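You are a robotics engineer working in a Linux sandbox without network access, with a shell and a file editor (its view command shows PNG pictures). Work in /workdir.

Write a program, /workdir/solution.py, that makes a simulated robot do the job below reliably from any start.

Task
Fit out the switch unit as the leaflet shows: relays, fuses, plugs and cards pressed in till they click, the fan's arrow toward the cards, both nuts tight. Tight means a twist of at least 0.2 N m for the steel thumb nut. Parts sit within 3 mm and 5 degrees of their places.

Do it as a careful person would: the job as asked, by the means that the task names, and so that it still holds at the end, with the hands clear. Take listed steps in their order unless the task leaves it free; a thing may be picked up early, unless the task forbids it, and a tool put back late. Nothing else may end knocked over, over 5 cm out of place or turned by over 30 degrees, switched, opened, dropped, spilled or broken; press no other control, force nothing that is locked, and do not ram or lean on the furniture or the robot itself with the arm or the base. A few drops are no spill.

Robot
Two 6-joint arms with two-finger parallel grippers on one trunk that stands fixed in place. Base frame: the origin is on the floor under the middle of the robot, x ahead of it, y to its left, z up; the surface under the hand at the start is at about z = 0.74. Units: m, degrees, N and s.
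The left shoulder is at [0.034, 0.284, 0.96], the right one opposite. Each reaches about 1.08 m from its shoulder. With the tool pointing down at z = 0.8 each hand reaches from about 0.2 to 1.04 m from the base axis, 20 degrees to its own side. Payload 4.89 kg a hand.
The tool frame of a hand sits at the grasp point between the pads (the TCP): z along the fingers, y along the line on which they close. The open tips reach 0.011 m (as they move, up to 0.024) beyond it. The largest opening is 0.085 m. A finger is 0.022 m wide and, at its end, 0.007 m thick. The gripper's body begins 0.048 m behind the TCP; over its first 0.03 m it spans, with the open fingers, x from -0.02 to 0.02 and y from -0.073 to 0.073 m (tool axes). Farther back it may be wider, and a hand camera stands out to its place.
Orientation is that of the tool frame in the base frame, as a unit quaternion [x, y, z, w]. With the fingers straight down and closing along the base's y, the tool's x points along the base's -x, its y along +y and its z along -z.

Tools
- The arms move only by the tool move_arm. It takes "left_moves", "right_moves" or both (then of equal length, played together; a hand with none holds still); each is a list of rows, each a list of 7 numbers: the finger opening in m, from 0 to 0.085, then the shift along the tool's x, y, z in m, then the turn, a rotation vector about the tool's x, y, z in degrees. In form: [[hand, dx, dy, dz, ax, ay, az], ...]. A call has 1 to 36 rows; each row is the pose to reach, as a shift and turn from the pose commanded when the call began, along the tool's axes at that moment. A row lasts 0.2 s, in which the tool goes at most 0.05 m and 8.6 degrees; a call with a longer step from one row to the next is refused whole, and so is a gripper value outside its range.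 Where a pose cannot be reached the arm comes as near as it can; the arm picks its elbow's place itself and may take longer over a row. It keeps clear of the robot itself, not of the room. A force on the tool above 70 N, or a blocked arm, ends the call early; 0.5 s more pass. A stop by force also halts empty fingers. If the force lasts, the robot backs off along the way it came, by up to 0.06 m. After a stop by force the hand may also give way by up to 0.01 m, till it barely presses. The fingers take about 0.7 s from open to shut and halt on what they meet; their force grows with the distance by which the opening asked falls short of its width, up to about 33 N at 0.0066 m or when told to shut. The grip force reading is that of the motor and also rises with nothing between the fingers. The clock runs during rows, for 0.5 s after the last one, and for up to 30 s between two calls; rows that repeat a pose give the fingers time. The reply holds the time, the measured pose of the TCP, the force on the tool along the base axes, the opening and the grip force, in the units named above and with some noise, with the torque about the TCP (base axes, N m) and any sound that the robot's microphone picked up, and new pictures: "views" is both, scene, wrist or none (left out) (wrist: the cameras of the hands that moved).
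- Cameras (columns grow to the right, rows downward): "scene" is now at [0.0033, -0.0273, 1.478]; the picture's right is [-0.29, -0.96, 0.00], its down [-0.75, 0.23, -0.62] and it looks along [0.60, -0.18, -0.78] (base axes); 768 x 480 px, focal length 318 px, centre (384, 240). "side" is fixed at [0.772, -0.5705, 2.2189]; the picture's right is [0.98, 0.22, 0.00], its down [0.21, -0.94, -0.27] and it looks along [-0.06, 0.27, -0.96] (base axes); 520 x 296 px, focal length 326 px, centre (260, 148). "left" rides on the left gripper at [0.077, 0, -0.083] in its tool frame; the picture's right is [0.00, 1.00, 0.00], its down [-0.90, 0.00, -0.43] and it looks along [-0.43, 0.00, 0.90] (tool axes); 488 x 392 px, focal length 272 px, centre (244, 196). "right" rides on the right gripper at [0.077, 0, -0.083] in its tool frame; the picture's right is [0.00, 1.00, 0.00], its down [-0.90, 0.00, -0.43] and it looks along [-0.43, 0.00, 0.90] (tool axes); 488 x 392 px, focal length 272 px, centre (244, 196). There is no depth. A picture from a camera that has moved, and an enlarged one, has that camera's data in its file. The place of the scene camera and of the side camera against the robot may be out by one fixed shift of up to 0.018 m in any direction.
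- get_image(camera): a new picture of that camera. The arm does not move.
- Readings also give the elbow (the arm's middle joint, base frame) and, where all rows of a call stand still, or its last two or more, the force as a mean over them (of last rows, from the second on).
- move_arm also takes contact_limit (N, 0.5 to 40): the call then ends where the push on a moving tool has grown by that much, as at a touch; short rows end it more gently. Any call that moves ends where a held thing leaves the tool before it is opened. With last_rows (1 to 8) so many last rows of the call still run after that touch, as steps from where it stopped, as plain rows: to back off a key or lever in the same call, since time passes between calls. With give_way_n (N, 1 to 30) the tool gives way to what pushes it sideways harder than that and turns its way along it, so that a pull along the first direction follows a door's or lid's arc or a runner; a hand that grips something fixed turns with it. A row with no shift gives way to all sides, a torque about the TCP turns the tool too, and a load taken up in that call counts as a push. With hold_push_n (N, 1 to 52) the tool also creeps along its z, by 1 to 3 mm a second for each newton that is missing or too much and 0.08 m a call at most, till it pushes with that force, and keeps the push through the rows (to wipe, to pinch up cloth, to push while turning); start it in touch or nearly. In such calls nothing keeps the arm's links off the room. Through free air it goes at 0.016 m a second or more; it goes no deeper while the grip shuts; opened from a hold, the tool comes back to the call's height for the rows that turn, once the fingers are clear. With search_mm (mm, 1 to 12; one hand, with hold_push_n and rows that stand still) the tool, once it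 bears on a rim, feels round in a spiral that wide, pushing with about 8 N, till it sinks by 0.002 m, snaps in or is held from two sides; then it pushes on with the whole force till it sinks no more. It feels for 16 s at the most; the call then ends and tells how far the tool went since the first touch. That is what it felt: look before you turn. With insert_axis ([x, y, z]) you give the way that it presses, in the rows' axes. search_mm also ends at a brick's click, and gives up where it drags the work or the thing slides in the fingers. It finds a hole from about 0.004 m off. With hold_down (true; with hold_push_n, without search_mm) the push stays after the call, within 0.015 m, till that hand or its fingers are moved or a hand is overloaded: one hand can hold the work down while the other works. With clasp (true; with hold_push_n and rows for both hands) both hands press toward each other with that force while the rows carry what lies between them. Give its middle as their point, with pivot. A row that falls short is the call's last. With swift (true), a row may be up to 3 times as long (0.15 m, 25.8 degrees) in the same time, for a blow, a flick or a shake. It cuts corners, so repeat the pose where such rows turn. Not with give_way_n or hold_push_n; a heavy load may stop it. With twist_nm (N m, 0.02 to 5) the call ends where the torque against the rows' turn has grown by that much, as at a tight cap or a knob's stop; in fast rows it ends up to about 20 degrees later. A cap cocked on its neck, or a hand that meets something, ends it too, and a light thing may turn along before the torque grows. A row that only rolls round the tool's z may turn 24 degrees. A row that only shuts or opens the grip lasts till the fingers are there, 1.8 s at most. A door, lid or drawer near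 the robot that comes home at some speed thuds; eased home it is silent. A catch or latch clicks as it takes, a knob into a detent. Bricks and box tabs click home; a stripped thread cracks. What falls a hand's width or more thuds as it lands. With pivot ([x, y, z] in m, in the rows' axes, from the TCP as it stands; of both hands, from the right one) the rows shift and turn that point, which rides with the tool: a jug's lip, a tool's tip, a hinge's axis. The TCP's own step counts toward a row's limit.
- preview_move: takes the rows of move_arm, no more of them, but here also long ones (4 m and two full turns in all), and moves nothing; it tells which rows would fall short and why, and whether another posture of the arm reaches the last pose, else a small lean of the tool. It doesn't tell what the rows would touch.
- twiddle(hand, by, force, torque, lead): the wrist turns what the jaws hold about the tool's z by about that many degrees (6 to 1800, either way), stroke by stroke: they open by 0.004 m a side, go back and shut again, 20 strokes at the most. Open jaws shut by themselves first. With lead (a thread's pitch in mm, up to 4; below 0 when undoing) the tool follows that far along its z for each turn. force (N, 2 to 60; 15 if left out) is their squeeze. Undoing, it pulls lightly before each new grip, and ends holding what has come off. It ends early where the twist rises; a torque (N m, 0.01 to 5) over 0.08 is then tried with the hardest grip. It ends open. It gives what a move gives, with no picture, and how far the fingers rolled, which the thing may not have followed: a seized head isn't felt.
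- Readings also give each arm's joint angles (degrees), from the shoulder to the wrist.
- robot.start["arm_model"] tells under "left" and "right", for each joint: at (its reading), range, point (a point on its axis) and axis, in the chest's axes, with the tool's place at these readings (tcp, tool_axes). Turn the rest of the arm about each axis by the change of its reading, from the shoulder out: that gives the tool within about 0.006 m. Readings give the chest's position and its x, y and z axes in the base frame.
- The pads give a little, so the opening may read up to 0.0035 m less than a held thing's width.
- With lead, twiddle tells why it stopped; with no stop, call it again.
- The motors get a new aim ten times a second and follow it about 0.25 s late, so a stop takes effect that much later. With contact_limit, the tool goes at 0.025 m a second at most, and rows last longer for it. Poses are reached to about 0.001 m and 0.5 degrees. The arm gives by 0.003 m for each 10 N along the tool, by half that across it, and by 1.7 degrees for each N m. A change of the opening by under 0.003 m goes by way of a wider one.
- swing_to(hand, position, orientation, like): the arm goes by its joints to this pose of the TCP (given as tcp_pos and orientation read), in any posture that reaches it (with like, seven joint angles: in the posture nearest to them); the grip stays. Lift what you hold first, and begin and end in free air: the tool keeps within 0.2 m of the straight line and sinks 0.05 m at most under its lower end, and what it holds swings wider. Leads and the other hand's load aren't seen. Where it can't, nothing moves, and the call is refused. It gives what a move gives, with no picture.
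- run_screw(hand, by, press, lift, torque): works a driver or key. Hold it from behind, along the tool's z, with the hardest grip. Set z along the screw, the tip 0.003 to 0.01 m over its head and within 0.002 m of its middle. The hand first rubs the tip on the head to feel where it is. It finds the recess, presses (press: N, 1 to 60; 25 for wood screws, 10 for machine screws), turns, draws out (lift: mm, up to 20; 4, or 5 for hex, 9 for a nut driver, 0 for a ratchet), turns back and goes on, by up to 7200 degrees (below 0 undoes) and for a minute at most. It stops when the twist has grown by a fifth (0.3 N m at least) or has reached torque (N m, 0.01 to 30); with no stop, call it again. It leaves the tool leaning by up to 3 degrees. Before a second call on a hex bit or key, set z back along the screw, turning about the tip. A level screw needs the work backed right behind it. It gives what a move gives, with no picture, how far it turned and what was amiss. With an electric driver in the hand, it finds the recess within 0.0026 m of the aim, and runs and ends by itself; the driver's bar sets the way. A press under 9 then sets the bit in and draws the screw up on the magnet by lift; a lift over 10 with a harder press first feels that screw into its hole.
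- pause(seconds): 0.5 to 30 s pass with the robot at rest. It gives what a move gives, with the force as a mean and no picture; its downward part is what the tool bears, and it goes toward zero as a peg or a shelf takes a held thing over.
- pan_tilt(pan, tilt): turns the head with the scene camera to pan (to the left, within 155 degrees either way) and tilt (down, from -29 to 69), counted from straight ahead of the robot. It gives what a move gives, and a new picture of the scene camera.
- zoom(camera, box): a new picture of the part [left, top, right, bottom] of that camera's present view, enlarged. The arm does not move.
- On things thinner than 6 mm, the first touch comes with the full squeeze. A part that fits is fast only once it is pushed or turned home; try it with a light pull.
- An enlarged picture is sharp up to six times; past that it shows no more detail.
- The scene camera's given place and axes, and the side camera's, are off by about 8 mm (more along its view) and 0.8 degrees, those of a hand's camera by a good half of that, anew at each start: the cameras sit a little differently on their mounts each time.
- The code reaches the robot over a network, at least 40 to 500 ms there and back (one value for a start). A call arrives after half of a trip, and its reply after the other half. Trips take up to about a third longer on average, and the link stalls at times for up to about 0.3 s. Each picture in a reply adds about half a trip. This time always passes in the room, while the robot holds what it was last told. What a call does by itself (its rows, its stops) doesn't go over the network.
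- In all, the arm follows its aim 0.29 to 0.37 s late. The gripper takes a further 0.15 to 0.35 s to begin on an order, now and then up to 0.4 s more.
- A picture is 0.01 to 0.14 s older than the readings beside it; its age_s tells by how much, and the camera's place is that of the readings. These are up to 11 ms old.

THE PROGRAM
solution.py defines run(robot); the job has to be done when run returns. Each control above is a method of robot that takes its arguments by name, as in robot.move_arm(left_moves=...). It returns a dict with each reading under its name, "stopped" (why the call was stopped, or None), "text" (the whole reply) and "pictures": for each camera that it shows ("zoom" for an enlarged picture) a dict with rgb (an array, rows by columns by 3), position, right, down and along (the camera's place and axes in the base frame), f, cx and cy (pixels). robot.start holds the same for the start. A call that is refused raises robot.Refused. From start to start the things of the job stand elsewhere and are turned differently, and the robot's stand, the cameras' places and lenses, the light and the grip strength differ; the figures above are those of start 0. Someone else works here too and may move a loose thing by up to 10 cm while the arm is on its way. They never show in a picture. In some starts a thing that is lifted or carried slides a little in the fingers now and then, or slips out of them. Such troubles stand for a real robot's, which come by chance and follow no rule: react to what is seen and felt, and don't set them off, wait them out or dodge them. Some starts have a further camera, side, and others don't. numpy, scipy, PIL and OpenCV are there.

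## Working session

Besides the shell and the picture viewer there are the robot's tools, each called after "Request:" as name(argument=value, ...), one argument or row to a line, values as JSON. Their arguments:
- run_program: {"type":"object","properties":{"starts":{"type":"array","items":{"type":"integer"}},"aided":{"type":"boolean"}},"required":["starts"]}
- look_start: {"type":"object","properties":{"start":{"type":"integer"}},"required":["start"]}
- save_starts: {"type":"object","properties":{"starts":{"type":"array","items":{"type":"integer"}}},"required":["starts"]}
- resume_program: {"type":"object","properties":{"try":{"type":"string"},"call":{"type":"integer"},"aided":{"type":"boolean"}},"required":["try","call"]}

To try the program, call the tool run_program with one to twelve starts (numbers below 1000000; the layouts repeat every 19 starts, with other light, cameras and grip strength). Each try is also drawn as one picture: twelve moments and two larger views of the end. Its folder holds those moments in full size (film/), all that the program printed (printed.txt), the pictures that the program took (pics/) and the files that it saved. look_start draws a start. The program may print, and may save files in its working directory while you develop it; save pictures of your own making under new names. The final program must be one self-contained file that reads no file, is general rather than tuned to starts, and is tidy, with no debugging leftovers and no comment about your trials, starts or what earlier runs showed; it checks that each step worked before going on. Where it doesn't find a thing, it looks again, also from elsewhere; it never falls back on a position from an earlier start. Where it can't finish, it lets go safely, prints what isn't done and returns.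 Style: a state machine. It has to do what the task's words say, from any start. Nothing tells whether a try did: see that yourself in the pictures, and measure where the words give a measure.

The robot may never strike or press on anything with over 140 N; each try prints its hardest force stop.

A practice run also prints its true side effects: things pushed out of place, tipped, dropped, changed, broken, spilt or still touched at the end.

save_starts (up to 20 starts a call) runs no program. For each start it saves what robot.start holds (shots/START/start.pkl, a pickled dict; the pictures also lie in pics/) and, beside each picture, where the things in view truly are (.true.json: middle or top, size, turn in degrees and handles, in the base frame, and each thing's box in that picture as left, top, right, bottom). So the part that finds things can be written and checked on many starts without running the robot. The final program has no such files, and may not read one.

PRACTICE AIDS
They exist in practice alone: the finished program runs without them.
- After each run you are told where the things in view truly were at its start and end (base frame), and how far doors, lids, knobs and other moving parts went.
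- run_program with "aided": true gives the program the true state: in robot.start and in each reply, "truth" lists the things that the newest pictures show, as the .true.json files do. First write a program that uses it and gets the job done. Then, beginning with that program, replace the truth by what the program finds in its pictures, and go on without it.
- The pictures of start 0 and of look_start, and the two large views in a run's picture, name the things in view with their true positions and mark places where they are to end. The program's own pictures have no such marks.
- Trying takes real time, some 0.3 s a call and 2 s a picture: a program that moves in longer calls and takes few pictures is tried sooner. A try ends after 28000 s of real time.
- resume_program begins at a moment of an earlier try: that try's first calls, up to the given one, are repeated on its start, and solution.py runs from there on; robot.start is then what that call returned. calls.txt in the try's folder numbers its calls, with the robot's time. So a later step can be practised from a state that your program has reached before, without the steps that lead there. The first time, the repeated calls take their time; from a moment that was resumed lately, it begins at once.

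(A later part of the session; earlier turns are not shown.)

```bash
cd /workdir; ls; wc -l src/*.py dev/*.py; cat src/a_geometry.py src/b_models.py
```

```text
dev
pics
runs
shots
solution.py
src
start0
tmp
  202 src/a_geometry.py
  129 src/b_models.py
  222 src/c_vision.py
  194 src/d_arm.py
   37 src/e_world.py
   94 src/f_pilot.py
   66 src/g_calibration.py
   26 dev/dry.py
   11 dev/e1.py
   12 dev/e2.py
   24 dev/e3.py
   24 dev/e4.py
   42 dev/e5.py
   73 dev/e6.py
   60 dev/e7.py
   25 dev/e8.py
   48 dev/lib0.py
   32 dev/rec.py
   12 dev/s1.py
    2 dev/start4.py
 1335 total
"""Fits out the switch unit: relays, fuses, plugs, cards, fan, filter, retaining bar and thumb nuts.

The hand cameras are calibrated on the unit and survey the bench. A state machine then takes each part
through plan, grip, carry, insert and verify, by way of the bench where one grip or one hand won't do.
"""

import collections
import functools
import itertools

import cv2
import numpy as np
from scipy.spatial.transform import Rotation

MM = 0.001
X, Y, Z = np.eye(3)


# ---------------------------------------------------------------- poses (4 x 4, or stacks of them)

def pose(position=(0, 0, 0), rotation=np.eye(3)):
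    T = np.zeros(np.broadcast_shapes(np.shape(position)[:-1], np.shape(rotation)[:-2]) + (4, 4))
    T[..., :3, :3], T[..., :3, 3], T[..., 3, 3] = rotation, position, 1
    return T


def shift(x=0.0, y=0.0, z=0.0):
    return pose((x, y, z))


def turn(axis, degrees):
    return pose(rotation=Rotation.from_rotvec(np.multiply.outer(np.radians(degrees), axis)).as_matrix())


def nudge(six):
    """Pose of a shift (m) and a rotation vector (rad)."""
    return pose(six[:3], cv2.Rodrigues(np.asarray(six[3:6], float))[0])


def inverse(T):
    back = np.swapaxes(T[..., :3, :3], -1, -2)
    return pose(-(back @ T[..., :3, 3:])[..., 0], back)


def apply(T, points):
    points = np.asarray(points)
    return points @ np.swapaxes(T[..., :3, :3], -1, -2) + (T[..., None, :3, 3] if points.ndim > 1 else T[..., :3, 3])


def rotation_vector(T):
    """In degrees."""
    return np.degrees(Rotation.from_matrix(T[..., :3, :3]).as_rotvec())


def length(v):
    return np.linalg.norm(v, axis=-1)


def unit_vector(v):
    return v / np.maximum(length(v), 1e-12)[..., None]


def angle_of(cosine):
    return np.degrees(np.arccos(np.clip(cosine, -1, 1)))


def gap_between(A, B):
    """Distance (m) and angle (degrees) between poses."""
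    return length(A[..., :3, 3] - B[..., :3, 3]), angle_of(((A[..., :3, :3] * B[..., :3, :3]).sum((-1, -2)) - 1) / 2)


def lean(T):
    """How far (degrees) a tool or a camera points away from straight down."""
    return angle_of(-T[..., 2, 2])


def levelled(up):
    """The shortest turn that brings the direction `up` upright."""
    axis = np.cross(up, Z)
    return turn(unit_vector(axis) if length(axis) > 1e-9 else X, angle_of(unit_vector(np.asarray(up, float))[2]))


def wrap(degrees):
    return (degrees + 180) % 360 - 180


def ramp(value, start, end):
    return np.clip((value - start) / (end - start), 0, 1)


def around(middle, half):
    return middle - half, middle + half


def spans(ranges):
    """Lower and upper ends (m) of ranges given in mm; a number r means (-r, r)."""
    return np.array([sorted(r) if np.ndim(r) else (-r, r) for r in ranges], float).T * MM


# ---------------------------------------------------------------- shapes

CORNERS = np.array(list(itertools.product((0, 1), repeat=3)))


class Shape:
    """Coloured boxes, each (colour, x range, y range, z range) in mm."""

    def __init__(self, boxes, spacing=1.5):
        self.colours = np.array([box[0] for box in boxes] + ["none"])
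        self.lo, self.hi = np.array([spans(box[1:]) for box in boxes]).transpose(1, 0, 2)
        self.corners = self.lo[:, None] + CORNERS * (self.hi - self.lo)[:, None]
        self.points = self.corners.reshape(-1, 3)
        self.middle = (self.lo.min(0) + self.hi.max(0)) / 2
        self.radius = length(self.points - self.middle).max()
        self.spacing = spacing * MM

    def edges(self):
        """Points along all edges, with their directions."""
        points, tangents = [], []
        for lo, hi, corners in zip(self.lo, self.hi, self.corners):
            for axis, direction in enumerate(np.eye(3)):
                count = min(int((hi - lo)[axis] / self.spacing + 1e-6), 30)
                steps = (np.arange(count) + 0.5) / max(count, 1) * (hi - lo)[axis]
                for corner in corners[CORNERS[:, axis] == 0]:
                    points.append(corner + steps[:, None] * direction)
                    tangents.append(np.tile(direction, (count, 1)))
        return np.vstack(points), np.vstack(tangents)

    def crossings(self, origin, rays, grow):
        """Where each ray enters and leaves each box's slab along each axis."""
        scale = (1 / np.where(np.abs(rays) < 1e-9, 1e-9, rays)).astype(np.float32).T[:, :, None]
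        a = (self.lo - grow - origin).astype(np.float32).T[:, None] * scale
        b = (self.hi + grow - origin).astype(np.float32).T[:, None] * scale
        return np.minimum(a, b), np.maximum(a, b)

    def cast(self, origin, rays, grow=0.0):
        """Per ray: the multiple of it at which a box is met, that box (-1: none) and the face's axis."""
        enter, leave = self.crossings(origin, rays, grow)
        near = enter.max(0)
        near[(near > leave.min(0)) | (near < 0)] = np.inf
        box, index = near.argmin(1), np.arange(len(rays))
        depth = near[index, box]
        return depth, np.where(np.isfinite(depth), box, -1), enter[:, index, box].argmax(0)


class RoundShape(Shape):
    """Coloured cylinders about the z axis, each (colour, radius, z range) in mm."""

    def __init__(self, cylinders):
        super().__init__([(colour, radius, radius, heights) for colour, radius, heights in cylinders])

    def edges(self):
        ring = turn(Z, np.arange(0, 360, 10.0))
        points = [ring[:, :3, 0] * hi[0] + Z * z for lo, hi in zip(self.lo, self.hi) for z in (lo[2], hi[2])]
        return np.vstack(points), np.tile(ring[:, :3, 1], (len(points), 1))

    def crossings(self, origin, rays, grow):
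        enter, leave = super().crossings(origin, rays, grow)
        square = (rays[:, :2] ** 2).sum(1)[:, None] + 1e-12
        nearest = -(rays[:, :2] @ origin[:2])[:, None] / square
        rest = nearest ** 2 - (origin[:2] @ origin[:2] - (self.hi[:, 0] + grow) ** 2) / square
        half = np.where(rest > 0, np.sqrt(np.abs(rest)), -1.0)
        enter[:2], leave[:2] = nearest - half, nearest + half
        return enter, leave


class Obstacles:
    """The boxes of several things, each (shape, pose), in one frame."""

    def __init__(self, things):
        self.centres = np.vstack([apply(T, (shape.lo + shape.hi) / 2) for shape, T in things])
        self.halves = np.vstack([(shape.hi - shape.lo) / 2 for shape, _ in things])
        self.axes = np.vstack([np.tile(T[:3, :3], (len(shape.lo), 1, 1)) for shape, T in things])

    def distances(self, points):
        """From each point to each box."""
        flat = self.axes.transpose(1, 0, 2).reshape(3, -1)
        local = (points @ flat).reshape(points.shape[:-1] + (-1, 3)) - np.einsum("mji,mj->mi", self.axes, self.centres)
        return length(np.maximum(np.abs(local) - self.halves, 0))

    def clearance(self, shape, poses, enough):
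        """The least gap, up to `enough`, that the shape leaves at each pose (by separating axes)."""
        gaps = np.full(len(poses), float(enough))
        centres, halves = (shape.lo + shape.hi) / 2, (shape.hi - shape.lo) / 2
        for first in range(0, len(poses), 200):
            which, box = np.nonzero(self.distances(apply(poses[first:first + 200], shape.middle)) < shape.radius + enough)
            which += first
            back = poses[which, :3, :3].transpose(0, 2, 1)
            axes, offset = back @ self.axes[box], (back @ (self.centres[box] - poses[which, :3, 3])[..., None])[..., 0]
            extent = (np.abs(axes) @ self.halves[box][..., None])[..., 0]
            rough = functools.reduce(np.maximum, (np.abs(offset[:, i, None] - centres[:, i]) - halves[:, i]
                                                  - extent[:, i, None] for i in range(3)))
            pair, own = np.nonzero(rough < enough)
            axes, offset = axes[pair], offset[pair] - centres[own]
            theirs = axes.transpose(0, 2, 1)
            tests = unit_vector(np.concatenate([theirs] + [np.cross(e, theirs) + 1e-6 for e in np.eye(3)], 1))
            fine = (np.abs(tests @ offset[..., None]) - np.abs(tests) @ halves[own][..., None]
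                    - np.abs(tests @ axes) @ self.halves[box[pair]][..., None])[..., 0].max(1)
            np.minimum.at(gaps, which[pair], np.maximum(rough[pair, own], fine))
        return gaps


# ---------------------------------------------------------------- the unit, its bench and its parts
# Unit frame: the middle of the board's top face, x to the right, y to the rear. Part frames: the middle
# of the foot, with the unit's axes once the part is fitted. "dull" marks boxes with no edges to rely on.

BOARD_HEIGHT = 30.2 * MM
FRONT_ROW, REAR_ROW = -58.1, 43.1
RELAY_X = (-155.1, -117.1, -79.1, -41.0)
FUSE_X = (-3.9, 21.1, 46.1, 71.1)
PLUG_X = (103.3, 132.3, 161.3)
PLUG_HALF_LENGTH = (22.75, 11.35, 15.1)
CARD_X = (-124.0, -90.0, -56.0, -22.0)
FAN_X, FILTER_X = 95.3, 145.3
POST_X, POST_Y, POST_TOP, STUD_TOP = (-161.0, 15.0), 72.1, 75.7, 94.0
RACK_SLOT_X, RACK_FLOOR = (-74.0, -37.0, 0.0, 37.0, 74.0), 4.0


def unit_boxes():
    boxes = [("metal", 179.9, 94.9, (-30.2, -2.3)), ("board", 175, 90, (-2.3, 0)),
             ("dull", 198, 11, (-30.2, -27)), ("dull", 193, 5, (-27, -24))]
    boxes += [("black", around(x, 12), around(FRONT_ROW, 15.45), (0, 13.6)) for x in RELAY_X]
    boxes += [("black", around(x, 6.45), around(FRONT_ROW, 16.95), (0, 15.6)) for x in FUSE_X]
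    boxes += [("dull", around(x, 5), (12, 61), (0, 10.8)) for x in CARD_X]
    for x, half in zip(PLUG_X, PLUG_HALF_LENGTH):
        half += 1.3
        for s in (-1, 1):
            boxes += [("green", (x + s * 6.75, x + s * 4.4), around(FRONT_ROW, half), (0, 12.3)),
                      ("green", around(x, 4.4), (FRONT_ROW + s * half, FRONT_ROW + s * (half - 2.35)), (0, 12.3))]
    for s in (-1, 1):
        boxes += [("white", (-138, -8), (REAR_ROW + s * 34.25, REAR_ROW + s * 43.1), (0, 66.8)),
                  ("white", (75.3, 157.4), (REAR_ROW + s * 30.8, REAR_ROW + s * 36), (0, 33.5))]
        boxes += [("white", span, (REAR_ROW + s * 26.1, REAR_ROW + s * 30.8), (0, 33.5))
                  for span in ((75.3, 82.3), (108.4, 140.7), (149.9, 157.4))]
    for x in POST_X:
        boxes += [("dull", around(x, 6), around(POST_Y, 6), (0, POST_TOP)),
                  ("dull", around(x, 3), around(POST_Y, 3), (POST_TOP, STUD_TOP))]
    return boxes


UNIT = Shape(unit_boxes(), spacing=3)
KIT_TRAY = Shape([("black", 90.1, 88.1, (0, 16.2))], spacing=4)
RACK = Shape([("black", 92.2, 46.1, (0, 26))], spacing=3)

# The unit is bolted to its bench. Bench frame: the unit's, but at the height of the bench top.
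BENCH = Shape([("dull", 900, (-700, 500), (-100, 0)), ("dull", 900, (335, 500), (0, 900))])
BENCH_X, BENCH_Y = (-0.495, 0.6), (-0.46, 0.335)
LEAFLET = Shape([("white", 214, (0, 6), (0, 301))], spacing=6)
LEAFLET_POSE = shift(0.09, 0.135) @ turn(X, -30)


class Kind:
    """A sort of part.

    colour: the one it is spotted by. faces: pairs of faces to grip, each as (axis of closing, the box between
    them). rests: the directions that may point up as it lies; it may be put down on the first `steady` of
    them. twins: the poses in which it is the same as before.
    """

    def __init__(self, name, shape, colour, faces, rests, steady, twins=()):
        self.name, self.shape, self.colour, self.steady = name, shape, colour, steady
        self.faces = [("xyz".index(axis), *spans(box)) for axis, *box in faces]
        self.twins = np.array([np.eye(4)] + [pose(shape.middle) @ T @ pose(-shape.middle) for T in twins])
        turns = [levelled(up) @ pose(-shape.middle) for up in rests]
        self.rests = np.array([shift(z=-apply(T, shape.points)[:, 2].min()) @ T for T in turns])


HALF_TURN = (turn(Z, 180),)


def relay(colour):
    shape = Shape([("dull", 7.5, 9.6, (0, 9)), ("black", 10.7, 13.95, (9, 13.2)),
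                   (colour, 10.65, 13.85, (13.2, 43.6)), ("white", 5.5, (-12.4, -5.5), (43.6, 46.7))])
    faces = [(axis, 10.7, 13.9, (10, 43.6)) for axis in "yx"] + [("z", 6, (-12, 9), (0, 46.7))]
    return Kind(colour + " relay", shape, colour, faces, [Z, X, -X, Y, -Y], 3)


def fuse(colour):
    shape = Shape([("metal", 0.5, around(s * 8.1, 4), (0, 12.3)) for s in (-1, 1)]
                  + [(colour, 3.5, 14, (12.3, 30.1)), (colour, 4.35, 14.4, (30.1, 32.9))], spacing=1.2)
    faces = [("y", 3.8, 14.3, (12.3, 32.9)), ("x", 4.2, 14, (20, 32.9)), ("z", 3, 12, (0, 32.9))]
    return Kind(colour + " fuse", shape, colour, faces, [(1, 0, 0.04), -Z, Y], 1, HALF_TURN)


def plug(size, half, wire):
    shape = Shape([("green", 3.9, half - 1.4, (0, 9)), ("green", 6.9, half, (9, 27.3)),
                   (wire, 1.3, half - 4, (34, 36.7))]
                  + [(wire, 1.3, around(s * (half - 3.8), 1.3), (27.3, 34)) for s in (-1, 1)])
    faces = [(axis, 6.9, half, (9, 27.3)) for axis in "yx"]
    return Kind(size + " plug", shape, "green", faces, [Z, X, Y], 2, HALF_TURN)


def card(colour):
    shape = Shape([("board", 0.8, 38.1, (0, 70.9)), (colour, 9.1, 40, (70.9, 73.8)),
                   (colour, 5.8, (-38, 3.8), (73.8, 90.8))], spacing=2)
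    faces = [("x", 5.9, (-24, 3.8), (73.8, 90.8)), ("y", 5.8, (-38, 3.8), (73.8, 90.8))]
    return Kind(colour + " card", shape, colour, faces, [(1, 0, 0.117), (-1, 0, 0.117)], 2)


RELAYS = [relay("orange"), relay("blue")] * 2
FUSES = [fuse(colour) for colour in ("orange", "red", "yellow", "blue")]
PLUGS = [plug(*row) for row in zip(("long", "short", "medium"), PLUG_HALF_LENGTH, ("red", "white", "black"))]
CARDS = [card(colour) for colour in ("red", "white", "yellow", "purple")]
FAN = Kind("fan", Shape([("black", 12.45, 29.9, (0, 59.9)), ("yellow", (0, 11), 7, (59.9, 60)),
                         ("yellow", (-4, 0), 13, (59.9, 60)), ("yellow", (-9, -4), 6, (59.9, 60))], spacing=2.5),
           "black", [(axis, 12.45, 29.9, (0, 60)) for axis in "xyz"], [Z, X, -X, Y, -Y, -Z], 6)
FILTER = Kind("filter", Shape([("grey", 4, 30, (0, 60))], spacing=2),
              "grey", [(axis, 4, 30, (0, 60)) for axis in "xyz"], [X, -X, Z], 3)
BAR = Kind("bar", Shape([("blue", 99.2, 8.9, (0, 10))], spacing=2),
           "blue", [(axis, 20, 8.9, (0, 10)) for axis in "yz"], [Z, Y], 1, [turn(axis, 180) for axis in (Z, X, Y)])
NUT = Kind("nut", RoundShape([("metal", 12.7, (5, 16)), ("dull", 8, (0, 5)), ("bore", 3.3, (-0.1, 16.1))]),
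           "metal", [("y", 8, 13, (5, 16))], [Z, -Z], 2, turn(Z, np.arange(30, 360, 30.0)))

# A place: its part's pose in the unit frame, how far above that the part first meets it, and if it clicks.
Place = collections.namedtuple("Place", "name kind seat depth clicks")


def place(name, kind, x, y, foot, mouth, clicks=False):
    return Place(name, kind, shift(x * MM, y * MM, foot * MM), (mouth - foot) * MM, clicks)


LEAFLET_STEPS = (
    [place(f"relay K{i + 1}", RELAYS[i], x, FRONT_ROW, 4.8, 13.6, True) for i, x in enumerate(RELAY_X)]
    + [place(f"fuse F{i + 1}", FUSES[i], x, FRONT_ROW, 3.3, 15.6, True) for i, x in enumerate(FUSE_X)]
    + [place(f"plug X{i + 1}", PLUGS[i], x, FRONT_ROW, 3.5, 12.3, True) for i, x in enumerate(PLUG_X)]
    + [place(f"card in slot {i + 1}", CARDS[i], x, REAR_ROW, 2.4, 66.8, True) for i, x in enumerate(CARD_X)]
    + [place("filter", FILTER, FILTER_X, REAR_ROW, 1.7, 33.5), place("fan", FAN, FAN_X, REAR_ROW, 1.7, 33.5),
       place("bar", BAR, sum(POST_X) / 2, POST_Y, POST_TOP, STUD_TOP)]
    + [place(f"{side} nut", NUT, x, POST_Y, POST_TOP + 10, STUD_TOP) for side, x in zip(("left", "right"), POST_X)])
```

```bash
cd /workdir; cat src/c_vision.py src/d_arm.py
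```

```text
# ---------------------------------------------------------------- pictures

HUES = {"red": (357, 11), "orange": (23, 11), "yellow": (49, 12), "green": (120, 21), "board": (150, 19),
        "blue": (215, 17), "purple": (268, 24)}
TABLE_COLOUR = np.array([0.432, 0.51, 0.485])


def likeness(hsv, colour):
    """How much each pixel (hue in degrees, saturation and value in 0..1) looks like the colour."""
    hue, saturation, value = hsv[..., 0], hsv[..., 1], hsv[..., 2]
    if colour in HUES:
        middle, half = HUES[colour]
        floor = {"purple": 0.2, "green": 0.22, "board": 0.24}.get(colour, 0.26)
        return (ramp(np.abs(wrap(hue - middle)), half + 4, half - 3) * ramp(saturation, floor, floor + 0.12)
                * ramp(value * saturation, 0.04, 0.09))
    if colour == "black":
        return ramp(value, 0.6, 0.42) * ramp(value * saturation, 0.13, 0.08) * ramp(np.abs(hue - 155), 15, 40).clip(
            ramp(value * saturation, 0.05, 0.02), 1)
    if colour == "white":
        return ramp(value, 0.36, 0.52) * ramp(saturation, 0.22, 0.13)
    return np.full(hue.shape, 0.5, np.float32)


class View:
    """A picture, and its camera's pose corrected by `error` (true pose in the frame of the stated one)."""

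    def __init__(self, picture, error=np.eye(4), gains=1.0):
        self.rgb = np.asarray(picture["rgb"])
        axes = np.stack([picture["right"], picture["down"], picture["along"]], 1)
        self.stated = pose(picture["position"], Rotation.from_matrix(axes).as_matrix())
        self.pose = self.stated @ error
        self.f, self.centre = picture["f"], np.array([picture["cx"], picture["cy"]]) - 0.5
        self.size = np.array(self.rgb.shape[1::-1])
        self.smooth = cv2.GaussianBlur((self.rgb / 255 * gains).astype(np.float32), (0, 0), 0.7)
        self.hidden_by = []
        self._masks = {}

    def mask(self, colour):
        if colour not in self._masks:
            self._masks[colour] = likeness(cv2.cvtColor(self.smooth, cv2.COLOR_RGB2HSV), colour)
        return self._masks[colour]

    def pixels(self, local):
        return self.centre + self.f * local[..., :2] / np.maximum(local[..., 2:], 1e-3)

    def project(self, points):
        return self.pixels(apply(inverse(self.pose), points))

    def rays(self, pixels):
        flat = (np.asarray(pixels) - self.centre) / self.f
        return np.concatenate([flat, np.ones_like(flat[..., :1])], -1) @ self.pose[:3, :3].T

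    def on_level(self, pixels, height):
        rays = self.rays(pixels)
        return self.pose[:3, 3] + rays * (height - self.pose[2, 3]) / rays[..., 2:]

    def inside(self, pixels, margin=0):
        return np.all((pixels >= margin) & (pixels <= self.size - 1 - margin), -1)

    def unhidden(self, points, things=()):
        """Which points have a free line of sight past the things, each (shape, pose)."""
        eye = self.pose[:3, 3]
        return first_hits(eye, points - eye, [*self.hidden_by, *things], 0.3 * MM)[0] > 0.99


def first_hits(eye, rays, things, grow=0.0):
    """Per ray from the eye: the multiple of it at which one of the things is met, and the colour there."""
    depths, colours = np.full(len(rays), np.inf), np.full(len(rays), "none", "U8")
    directions = unit_vector(rays)
    for shape, T in things:
        way = apply(T, shape.middle) - eye
        near = np.flatnonzero(way @ way - (directions @ way) ** 2 < (shape.radius + grow) ** 2)
        if len(near):
            depth, box, _ = shape.cast(apply(inverse(T), eye), rays[near] @ T[:3, :3], grow)
            nearer = depth < depths[near]
            depths[near[nearer]], colours[near[nearer]] = depth[nearer], shape.colours[box[nearer]]
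    return depths, colours


def sample(image, pixels):
    pixels = pixels.astype(np.float32)
    return cv2.remap(image, pixels[..., 0], pixels[..., 1], cv2.INTER_LINEAR, borderMode=cv2.BORDER_REPLICATE)


class Edges:
    """The edges of a shape that a view should show, and the best matches within `reach` (m) of each."""

    def __init__(self, view, shape, T, reach, things=()):
        self.view = view
        points, tangents = shape.edges
        world = apply(T, points)
        pixels = view.project(world)
        along = view.project(apply(T, points + tangents * MM)) - pixels
        depth = apply(inverse(view.pose), world)[:, 2]
        keep = view.inside(pixels, 3) & (depth > 0.02) & (np.linalg.norm(along, axis=1) * depth / view.f > 0.25 * MM)
        eye = apply(inverse(T), view.pose[:3, 3])
        keep[keep] = shape.cast(eye, points[keep] - eye, -0.15 * MM)[0] > 0.997
        keep[keep] = view.unhidden(world[keep], things)
        index = np.flatnonzero(keep)
        along = unit_vector(along[index])
        normals = along[:, ::-1] * (1, -1)
        hits = [shape.cast(eye, view.rays(pixels[index] + normals * side) @ T[:3, :3]) for side in (-1.5, 1.5)]
        before, after = (shape.colours[box] for _, box, _ in hits)
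        with np.errstate(invalid="ignore"):
            crease = (hits[0][2] != hits[1][2]) | (np.abs(hits[0][0] - hits[1][0]) > 0.004)
        keep = ((before != after) | crease) & ~(np.isin(before, ("none", "dull")) & np.isin(after, ("none", "dull")))
        self.index = index[keep]
        self.points, self.normals = points[self.index], normals[keep]
        self.pixel_size = depth[self.index] / view.f
        self.start = pixels[self.index]
        self.outline = (before != after)[keep]
        if len(self.index):
            self._match(along[keep], before[keep], after[keep], reach)

    def _match(self, along, before, after, reach):
        span = int(np.clip(reach / np.median(self.pixel_size), 3, 60)) + 3
        offsets = np.arange(-span, span + 1.0)
        line = self.start[:, None] + offsets[:, None] * self.normals[:, None]
        profile = sum(sample(self.view.smooth, line + along[:, None] * k) for k in (-1.5, 0, 1.5)) / 3
        root = np.sqrt(profile + 0.01)
        slope = np.linalg.norm(root[:, 2:] - root[:, :-2], axis=2)
        left, middle, right = slope[:, 1:-3], slope[:, 2:-2], slope[:, 3:-1]
        score = np.where((middle > left) & (middle >= right), middle / (middle + 0.06), 0)
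        score *= self.view.inside(line[:, 3:-3], 1)
        hsv = cv2.cvtColor(profile, cv2.COLOR_RGB2HSV)
        for colour in set(before) | set(after):
            if colour in HUES or colour in ("black", "white"):
                like = likeness(hsv, colour)
                for mine, other, here, there in ((before, after, like[:, 1:-5], like[:, 5:-1]),
                                                 (after, before, like[:, 5:-1], like[:, 1:-5])):
                    rows = mine == colour
                    score[rows] *= 0.1 + 0.9 * here[rows]
                    rows &= other != colour
                    score[rows] *= 1 - (0.6 if colour in HUES else 0.3) * there[rows]
        best = np.argsort(-score, axis=1)[:, :4]
        peak = offsets[3:-3] + 0.5 * (left - right) / np.minimum(left - 2 * middle + right, -1e-6)
        self.offsets = np.take_along_axis(peak, best, 1)
        self.scores = np.take_along_axis(score, best, 1) * np.where(self.outline, 1, 0.6)[:, None]

    def moved(self, to_camera):
        """How far (pixels) each edge point lies from where it was sought, along its normal."""
        return ((self.view.pixels(apply(to_camera, self.points)) - self.start) * self.normals).sum(1)

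    def pull(self, moved, spread):
        """Per edge point: the way to its match (pixels) and how much that counts (0..1)."""
        miss = self.offsets - moved[:, None]
        width = np.maximum(spread / self.pixel_size, 0.7)[:, None]
        weight = self.scores * np.exp(-0.5 * (miss / width) ** 2) + 1e-12
        total = weight.sum(1)
        return (weight * miss).sum(1) / total, total / (total + 0.12)


def fit(shape, views, place, slack, reaches, things=()):
    """Fit numbers x, starting from zero and known to within `slack`, so the shape's edges meet the views'.

    place(x) gives the shape's pose and the camera's pose for each view. Returns x, the share of
    outline that was matched, and how well each number is now known.
    """
    slack = np.asarray(slack, float)
    x, quality, information = np.zeros(len(slack)), 0.0, np.eye(len(slack))

    def relative(values):
        T, cameras = place(values)
        return [inverse(camera) @ T for camera in cameras]

    for reach in reaches:
        found = [Edges(view, shape, view.pose @ C, reach, things) for view, C in zip(views, relative(x))]
        used = [i for i, edges in enumerate(found) if len(edges.index)]
        if not used:
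            break
        for spread in reach * np.array([0.6, 0.45, 0.3, 0.2, 0.15]):
            now, varied = relative(x), [relative(x + step) for step in np.diag(slack * 0.01)]
            information, push, matched = np.eye(len(x)), -x / slack, []
            for i in used:
                edges = found[i]
                moved = edges.moved(now[i])
                miss, weight = edges.pull(moved, spread)
                matched.append(weight[edges.outline])
                slopes = np.stack([edges.moved(other[i]) - moved for other in varied], 1) / 0.01
                weight = weight / (0.3 + (max(spread, 0.3 * MM) / edges.pixel_size) ** 2) * min(1, 60 / len(weight))
                information += slopes.T @ (slopes * weight[:, None])
                push += slopes.T @ (weight * miss)
            x = x + np.linalg.solve(information, push) * slack
            matched = np.concatenate(matched)
            quality = matched.sum() / (len(matched) + 10)
    return x, quality, np.sqrt(np.diag(np.linalg.inv(information))) * slack


def fit_pose(shape, views, T, slack, reaches, things=(), frame=np.eye(4)):
    """Refine a pose by shifts and turns about the shape's middle, along the axes of `frame`."""
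    pivot = pose(apply(T, shape.middle), frame[:3, :3])
    rest = inverse(pivot) @ T
    slack = np.concatenate([np.multiply(slack[:3], MM), np.radians(slack[3:])])
    x, quality, _ = fit(shape, views, lambda v: (pivot @ nudge(v) @ rest, [view.pose for view in views]),
                        slack, reaches, things)
    return pivot @ nudge(x) @ rest, quality



def plan_grid(frame, x_range, y_range, step):
    """Points on the plane z = 0 of a frame, as rows along its x."""
    x, y = np.meshgrid(np.arange(*x_range, step), np.arange(*y_range, step))
    return apply(frame, np.stack([x, y, 0 * x], -1))


def find_board(view, height):
    """The unit's rough pose, from the green rectangle of its board; None if there is none."""
    grid = plan_grid(shift(z=height), (0.2, 1.3), (-0.9, 0.9), 2 * MM)
    pixels = view.project(grid)
    green = ((sample(view.mask("board"), pixels) > 0.5) & view.inside(pixels)).astype(np.uint8)
    count, labels, stats, _ = cv2.connectedComponentsWithStats(cv2.morphologyEx(green, cv2.MORPH_OPEN, np.ones((3, 3))))
    if count < 2:
        return None
    board = grid[labels == 1 + stats[1:, cv2.CC_STAT_AREA].argmax()]
    (x, y), sides, angle = cv2.minAreaRect(board[:, :2].astype(np.float32))
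    if not (0.32 < max(sides) < 0.39 and 0.15 < min(sides) < 0.22):
        return None
    rough = shift(x, y, height) @ turn(Z, angle + (90 if sides[0] < sides[1] else 0))
    fits = [fit_pose(UNIT, [view], rough @ turn(Z, flip), (10, 10, 1, 0.01, 0.01, 3), (0.015, 0.008)) for flip in (0, 180)]
    return max(fits, key=lambda result: result[1])[0]


# ---------------------------------------------------------------- the arms

CAMERA_PLACE = np.array([0.077, 0, -0.083])
CAMERA_MOUNT = pose(CAMERA_PLACE) @ turn(Y, -25.5) @ turn(Z, 90)
DOWN = turn(Y, 180)
WIDE = 0.085
WRIST_RADIUS = 0.06


def tip_reach(opening):
    """How far the fingertips stand beyond the TCP."""
    link = 0.05715
    return 0.024 - link + np.sqrt(link ** 2 - (opening / 2 - 0.0062) ** 2)


@functools.lru_cache(maxsize=None)
def gripper_shape(opening_mm, margin):
    half, tip, m = opening_mm / 2, tip_reach(opening_mm * MM) / MM, margin
    boxes = [(20 + m, 30 + m, (-62, -45 + m)), (20 + m, 45 + m, (-100, -62 + m)), (38 + m, 38 + m, (-200, -100 + m)),
             ((-56 - m, -30), 19 + m, (-118, -79 + m)), ((63 - m, 99 + m), 16 + m, (-113 - m, -80 + m)),
             ((38, 63), 8 + m, (-125 - m, -100 + m))]
    for s in (-1, 1):
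        boxes += [(11, (s * half, s * (half + 7)), (tip - 7, tip)),
                  (11, (s * half, s * (half + 13.5)), (tip - 38, tip - 7)),
                  (15, (s * half, s * (half + 20)), (tip - 44, tip - 38)),
                  (19, (s * min(half, 20), s * (half + 31)), (tip - 62, tip - 44)),
                  (19 + m, (s * 20, s * (63 + 0.3 * half + m)), (tip - 108, tip - 62))]
    return Shape([("hand", *box) for box in boxes])


def gripper(opening, margin=3):
    """The hand at this opening, in the tool frame; all but the fingers are grown by a margin (mm)."""
    return gripper_shape(int(round(opening / MM)), margin)


class Arm:
    """One arm: its readings, its kinematics and its moves. Poses are those of the tool, in the base frame."""

    def __init__(self, rig, name):
        self.rig, self.name = rig, name
        self.side = 1 if name == "left" else -1
        self.opening = WIDE
        self.camera_error, self.gains = np.eye(4), 1.0
        model, lens = rig.reading["arm_model"][name], rig.reading["pictures"][name]
        self.lens = lens["f"], np.array([lens["cx"], lens["cy"]]), np.array(lens["rgb"].shape[1::-1])
        points = np.array(model["point"]) + rig.reading["chest position"]
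        across = np.array(model["axis"][1])
        links = points[[3, 4]] - points[[1, 3]]
        self.base = points[0]
        self.stretch = length(links - np.outer(links @ across, across)).sum()
        self.wrist = abs((points[6] - points[5]) @ model["axis"][5])
        self.offset = (points[6] - points[0]) @ across
        self.hand = (np.array(model["tcp"]) + rig.reading["chest position"] - points[5]) @ model["tool_axes"][2]

    # -- readings

    def read(self, key):
        return self.rig.reading[f"{self.name}_{key}"]

    @property
    def pose(self):
        return pose(self.read("tcp_pos"), Rotation.from_quat(self.read("orientation")).as_matrix())

    @property
    def width(self):
        return self.read("grip_width")

    # -- kinematics

    def frame(self, position, direction):
        """The wrist's middle, the arm plane's normal and the axis of the last joint but one."""
        middle = position - direction * self.hand
        out = middle - self.base
        angle = np.arctan2(out[..., 1], out[..., 0]) - np.arcsin(np.clip(self.offset / length(out[..., :2]), -1, 1))
        normal = np.stack([-np.sin(angle), np.cos(angle), 0 * angle], -1)
        return middle, normal, unit_vector(np.cross(direction, normal))

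    def roll(self, T):
        """The last joint's angle; it falls as the tool turns about its z."""
        axis = self.frame(T[..., :3, 3], T[..., :3, 2])[2]
        return np.degrees(np.arctan2(-(T[..., :3, 1] * axis).sum(-1), -(T[..., :3, 0] * axis).sum(-1)))

    def with_roll(self, position, direction, roll):
        axis = self.frame(position, direction)[2]
        return pose(position, np.stack([-axis, np.cross(axis, direction), direction], -1)) @ turn(Z, -roll)

    def reserve(self, T):
        """How much farther (m) the arm could stretch at this pose; below zero it can't take the pose."""
        middle, normal, axis = self.frame(T[..., :3, 3], T[..., :3, 2])
        stretch = length(middle - axis * self.wrist - normal * self.offset - self.base)
        cramped = (np.abs(self.roll(T)) > 168) | (np.abs((T[..., :3, 2] * normal).sum(-1)) > 0.9) | (stretch < 0.25)
        return np.where(cramped, -1.0, self.stretch - 0.012 - stretch)

    def wrist_points(self, T):
        """Points along the middle of the wrist's links."""
        middle, normal, axis = self.frame(T[..., :3, 3], T[..., :3, 2])
        corner = middle - axis * self.wrist
        return np.stack([middle + T[..., :3, 2] * 0.05, middle, corner, corner - normal * self.offset], -2)

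    def effort(self, A, B):
        """About how many seconds the way from A to B takes."""
        distance, angle = gap_between(A, B)
        return np.maximum(distance / 0.22, np.maximum(angle, np.abs(self.roll(A) - self.roll(B))) / 60)

    def between(self, A, B, step=0.045, swing=8.3):
        """Poses from A to B in steps of so many m and degrees, on a way that keeps the last joint off its stops."""
        roll_a, roll_b = self.roll(A), self.roll(B)
        count = max(1, int(np.ceil(gap_between(A, B)[0] / step)))
        while True:
            share = np.linspace(0, 1, count + 1)[:, None]
            way = self.with_roll(A[:3, 3] + share * (B[:3, 3] - A[:3, 3]),
                                 unit_vector(A[:3, 2] + share * (B[:3, 2] - A[:3, 2])),
                                 roll_a + share[:, 0] * (roll_b - roll_a))
            widest = gap_between(way[:-1], way[1:])[1].max()
            if widest <= swing or count > 400:
                return list(way[1:])
            count = max(count + 1, int(count * widest / swing))

    # -- moves

    def play(self, way, opening=None, **options):
        """Go through the poses, one per row, counted from the present pose."""
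        if opening is not None:
            self.opening = float(np.clip(opening, 0, WIDE))
        origin = self.pose
        for first in range(0, len(way), 36):
            steps = inverse(origin) @ np.array(way[first:first + 36])
            rows = np.column_stack([np.full(len(steps), self.opening), steps[:, :3, 3], rotation_vector(steps)])
            reply = self.rig.call("move_arm", **{self.name + "_moves": rows.tolist()}, **options)
            origin = way[first + len(steps) - 1]
            if reply["stopped"]:
                break
        return reply

    def move(self, *targets, opening=None, step=0.045, swift=False, **options):
        """Go straight from target to target, with a short rest at each."""
        way = [self.pose]
        for target in targets:
            way += self.between(way[-1], target, step, 19 if swift else 8.3) + [target]
        return self.play(way[1:], opening, **options, **({"swift": True} if swift else {}))

    def settle(self, target, within=0.6 * MM, tries=2):
        """Take out what is left between the measured pose and the target."""
        for _ in range(tries):
            distance, angle = gap_between(self.pose, target)
            if distance < within and angle < 0.4:
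                return
            self.move(target)

    def feel(self, target, limit, step=0.005):
        """Go toward the target till the push has grown by `limit` N."""
        return self.play(self.between(self.pose, target, step), contact_limit=limit)

    def set_fingers(self, opening):
        return self.play([self.pose] * 2, opening)

    # -- pictures

    def view(self, picture):
        """The picture as a view whose camera stands where the tool's reading puts it."""
        axes = np.stack([picture["right"], picture["down"], picture["along"]], 1)
        position = self.pose[:3, 3] + axes @ CAMERA_MOUNT[:3, :3].T @ CAMERA_PLACE
        view = View({**picture, "position": position}, self.camera_error, self.gains)
        view.tool = view.stated @ inverse(CAMERA_MOUNT)
        view.hidden_by = [(gripper(self.width, 0), view.tool)]
        return view

    def picture(self, point=None, field=None):
        """The hand camera's whole view, or `field` metres of it around a point."""
        if point is None:
            return self.view(self.rig.call("get_image", camera=self.name)["pictures"][self.name])
        f, centre, size = self.lens
        local = apply(inverse(self.pose @ CAMERA_MOUNT @ self.camera_error), point)
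        depth = max(local[2], 0.03)
        half = size / 2 * np.clip(field * f / depth / size[1], 1 / 6, 0.99)
        middle = np.clip(centre + f * local[:2] / depth, half, size - half)
        box = [*(middle - half).tolist(), *(middle + half).tolist()]
        return self.view(self.rig.call("zoom", camera=self.name, box=box)["pictures"]["zoom"])


class Rig:
    """The robot, with its latest readings."""

    def __init__(self, robot):
        self.robot, self.reading = robot, robot.start
        self.left, self.right = self.arms = Arm(self, "left"), Arm(self, "right")

    def call(self, control, **arguments):
        reply = getattr(self.robot, control)(**arguments)
        if "left_tcp_pos" in reply:
            self.reading = reply
        return reply
```

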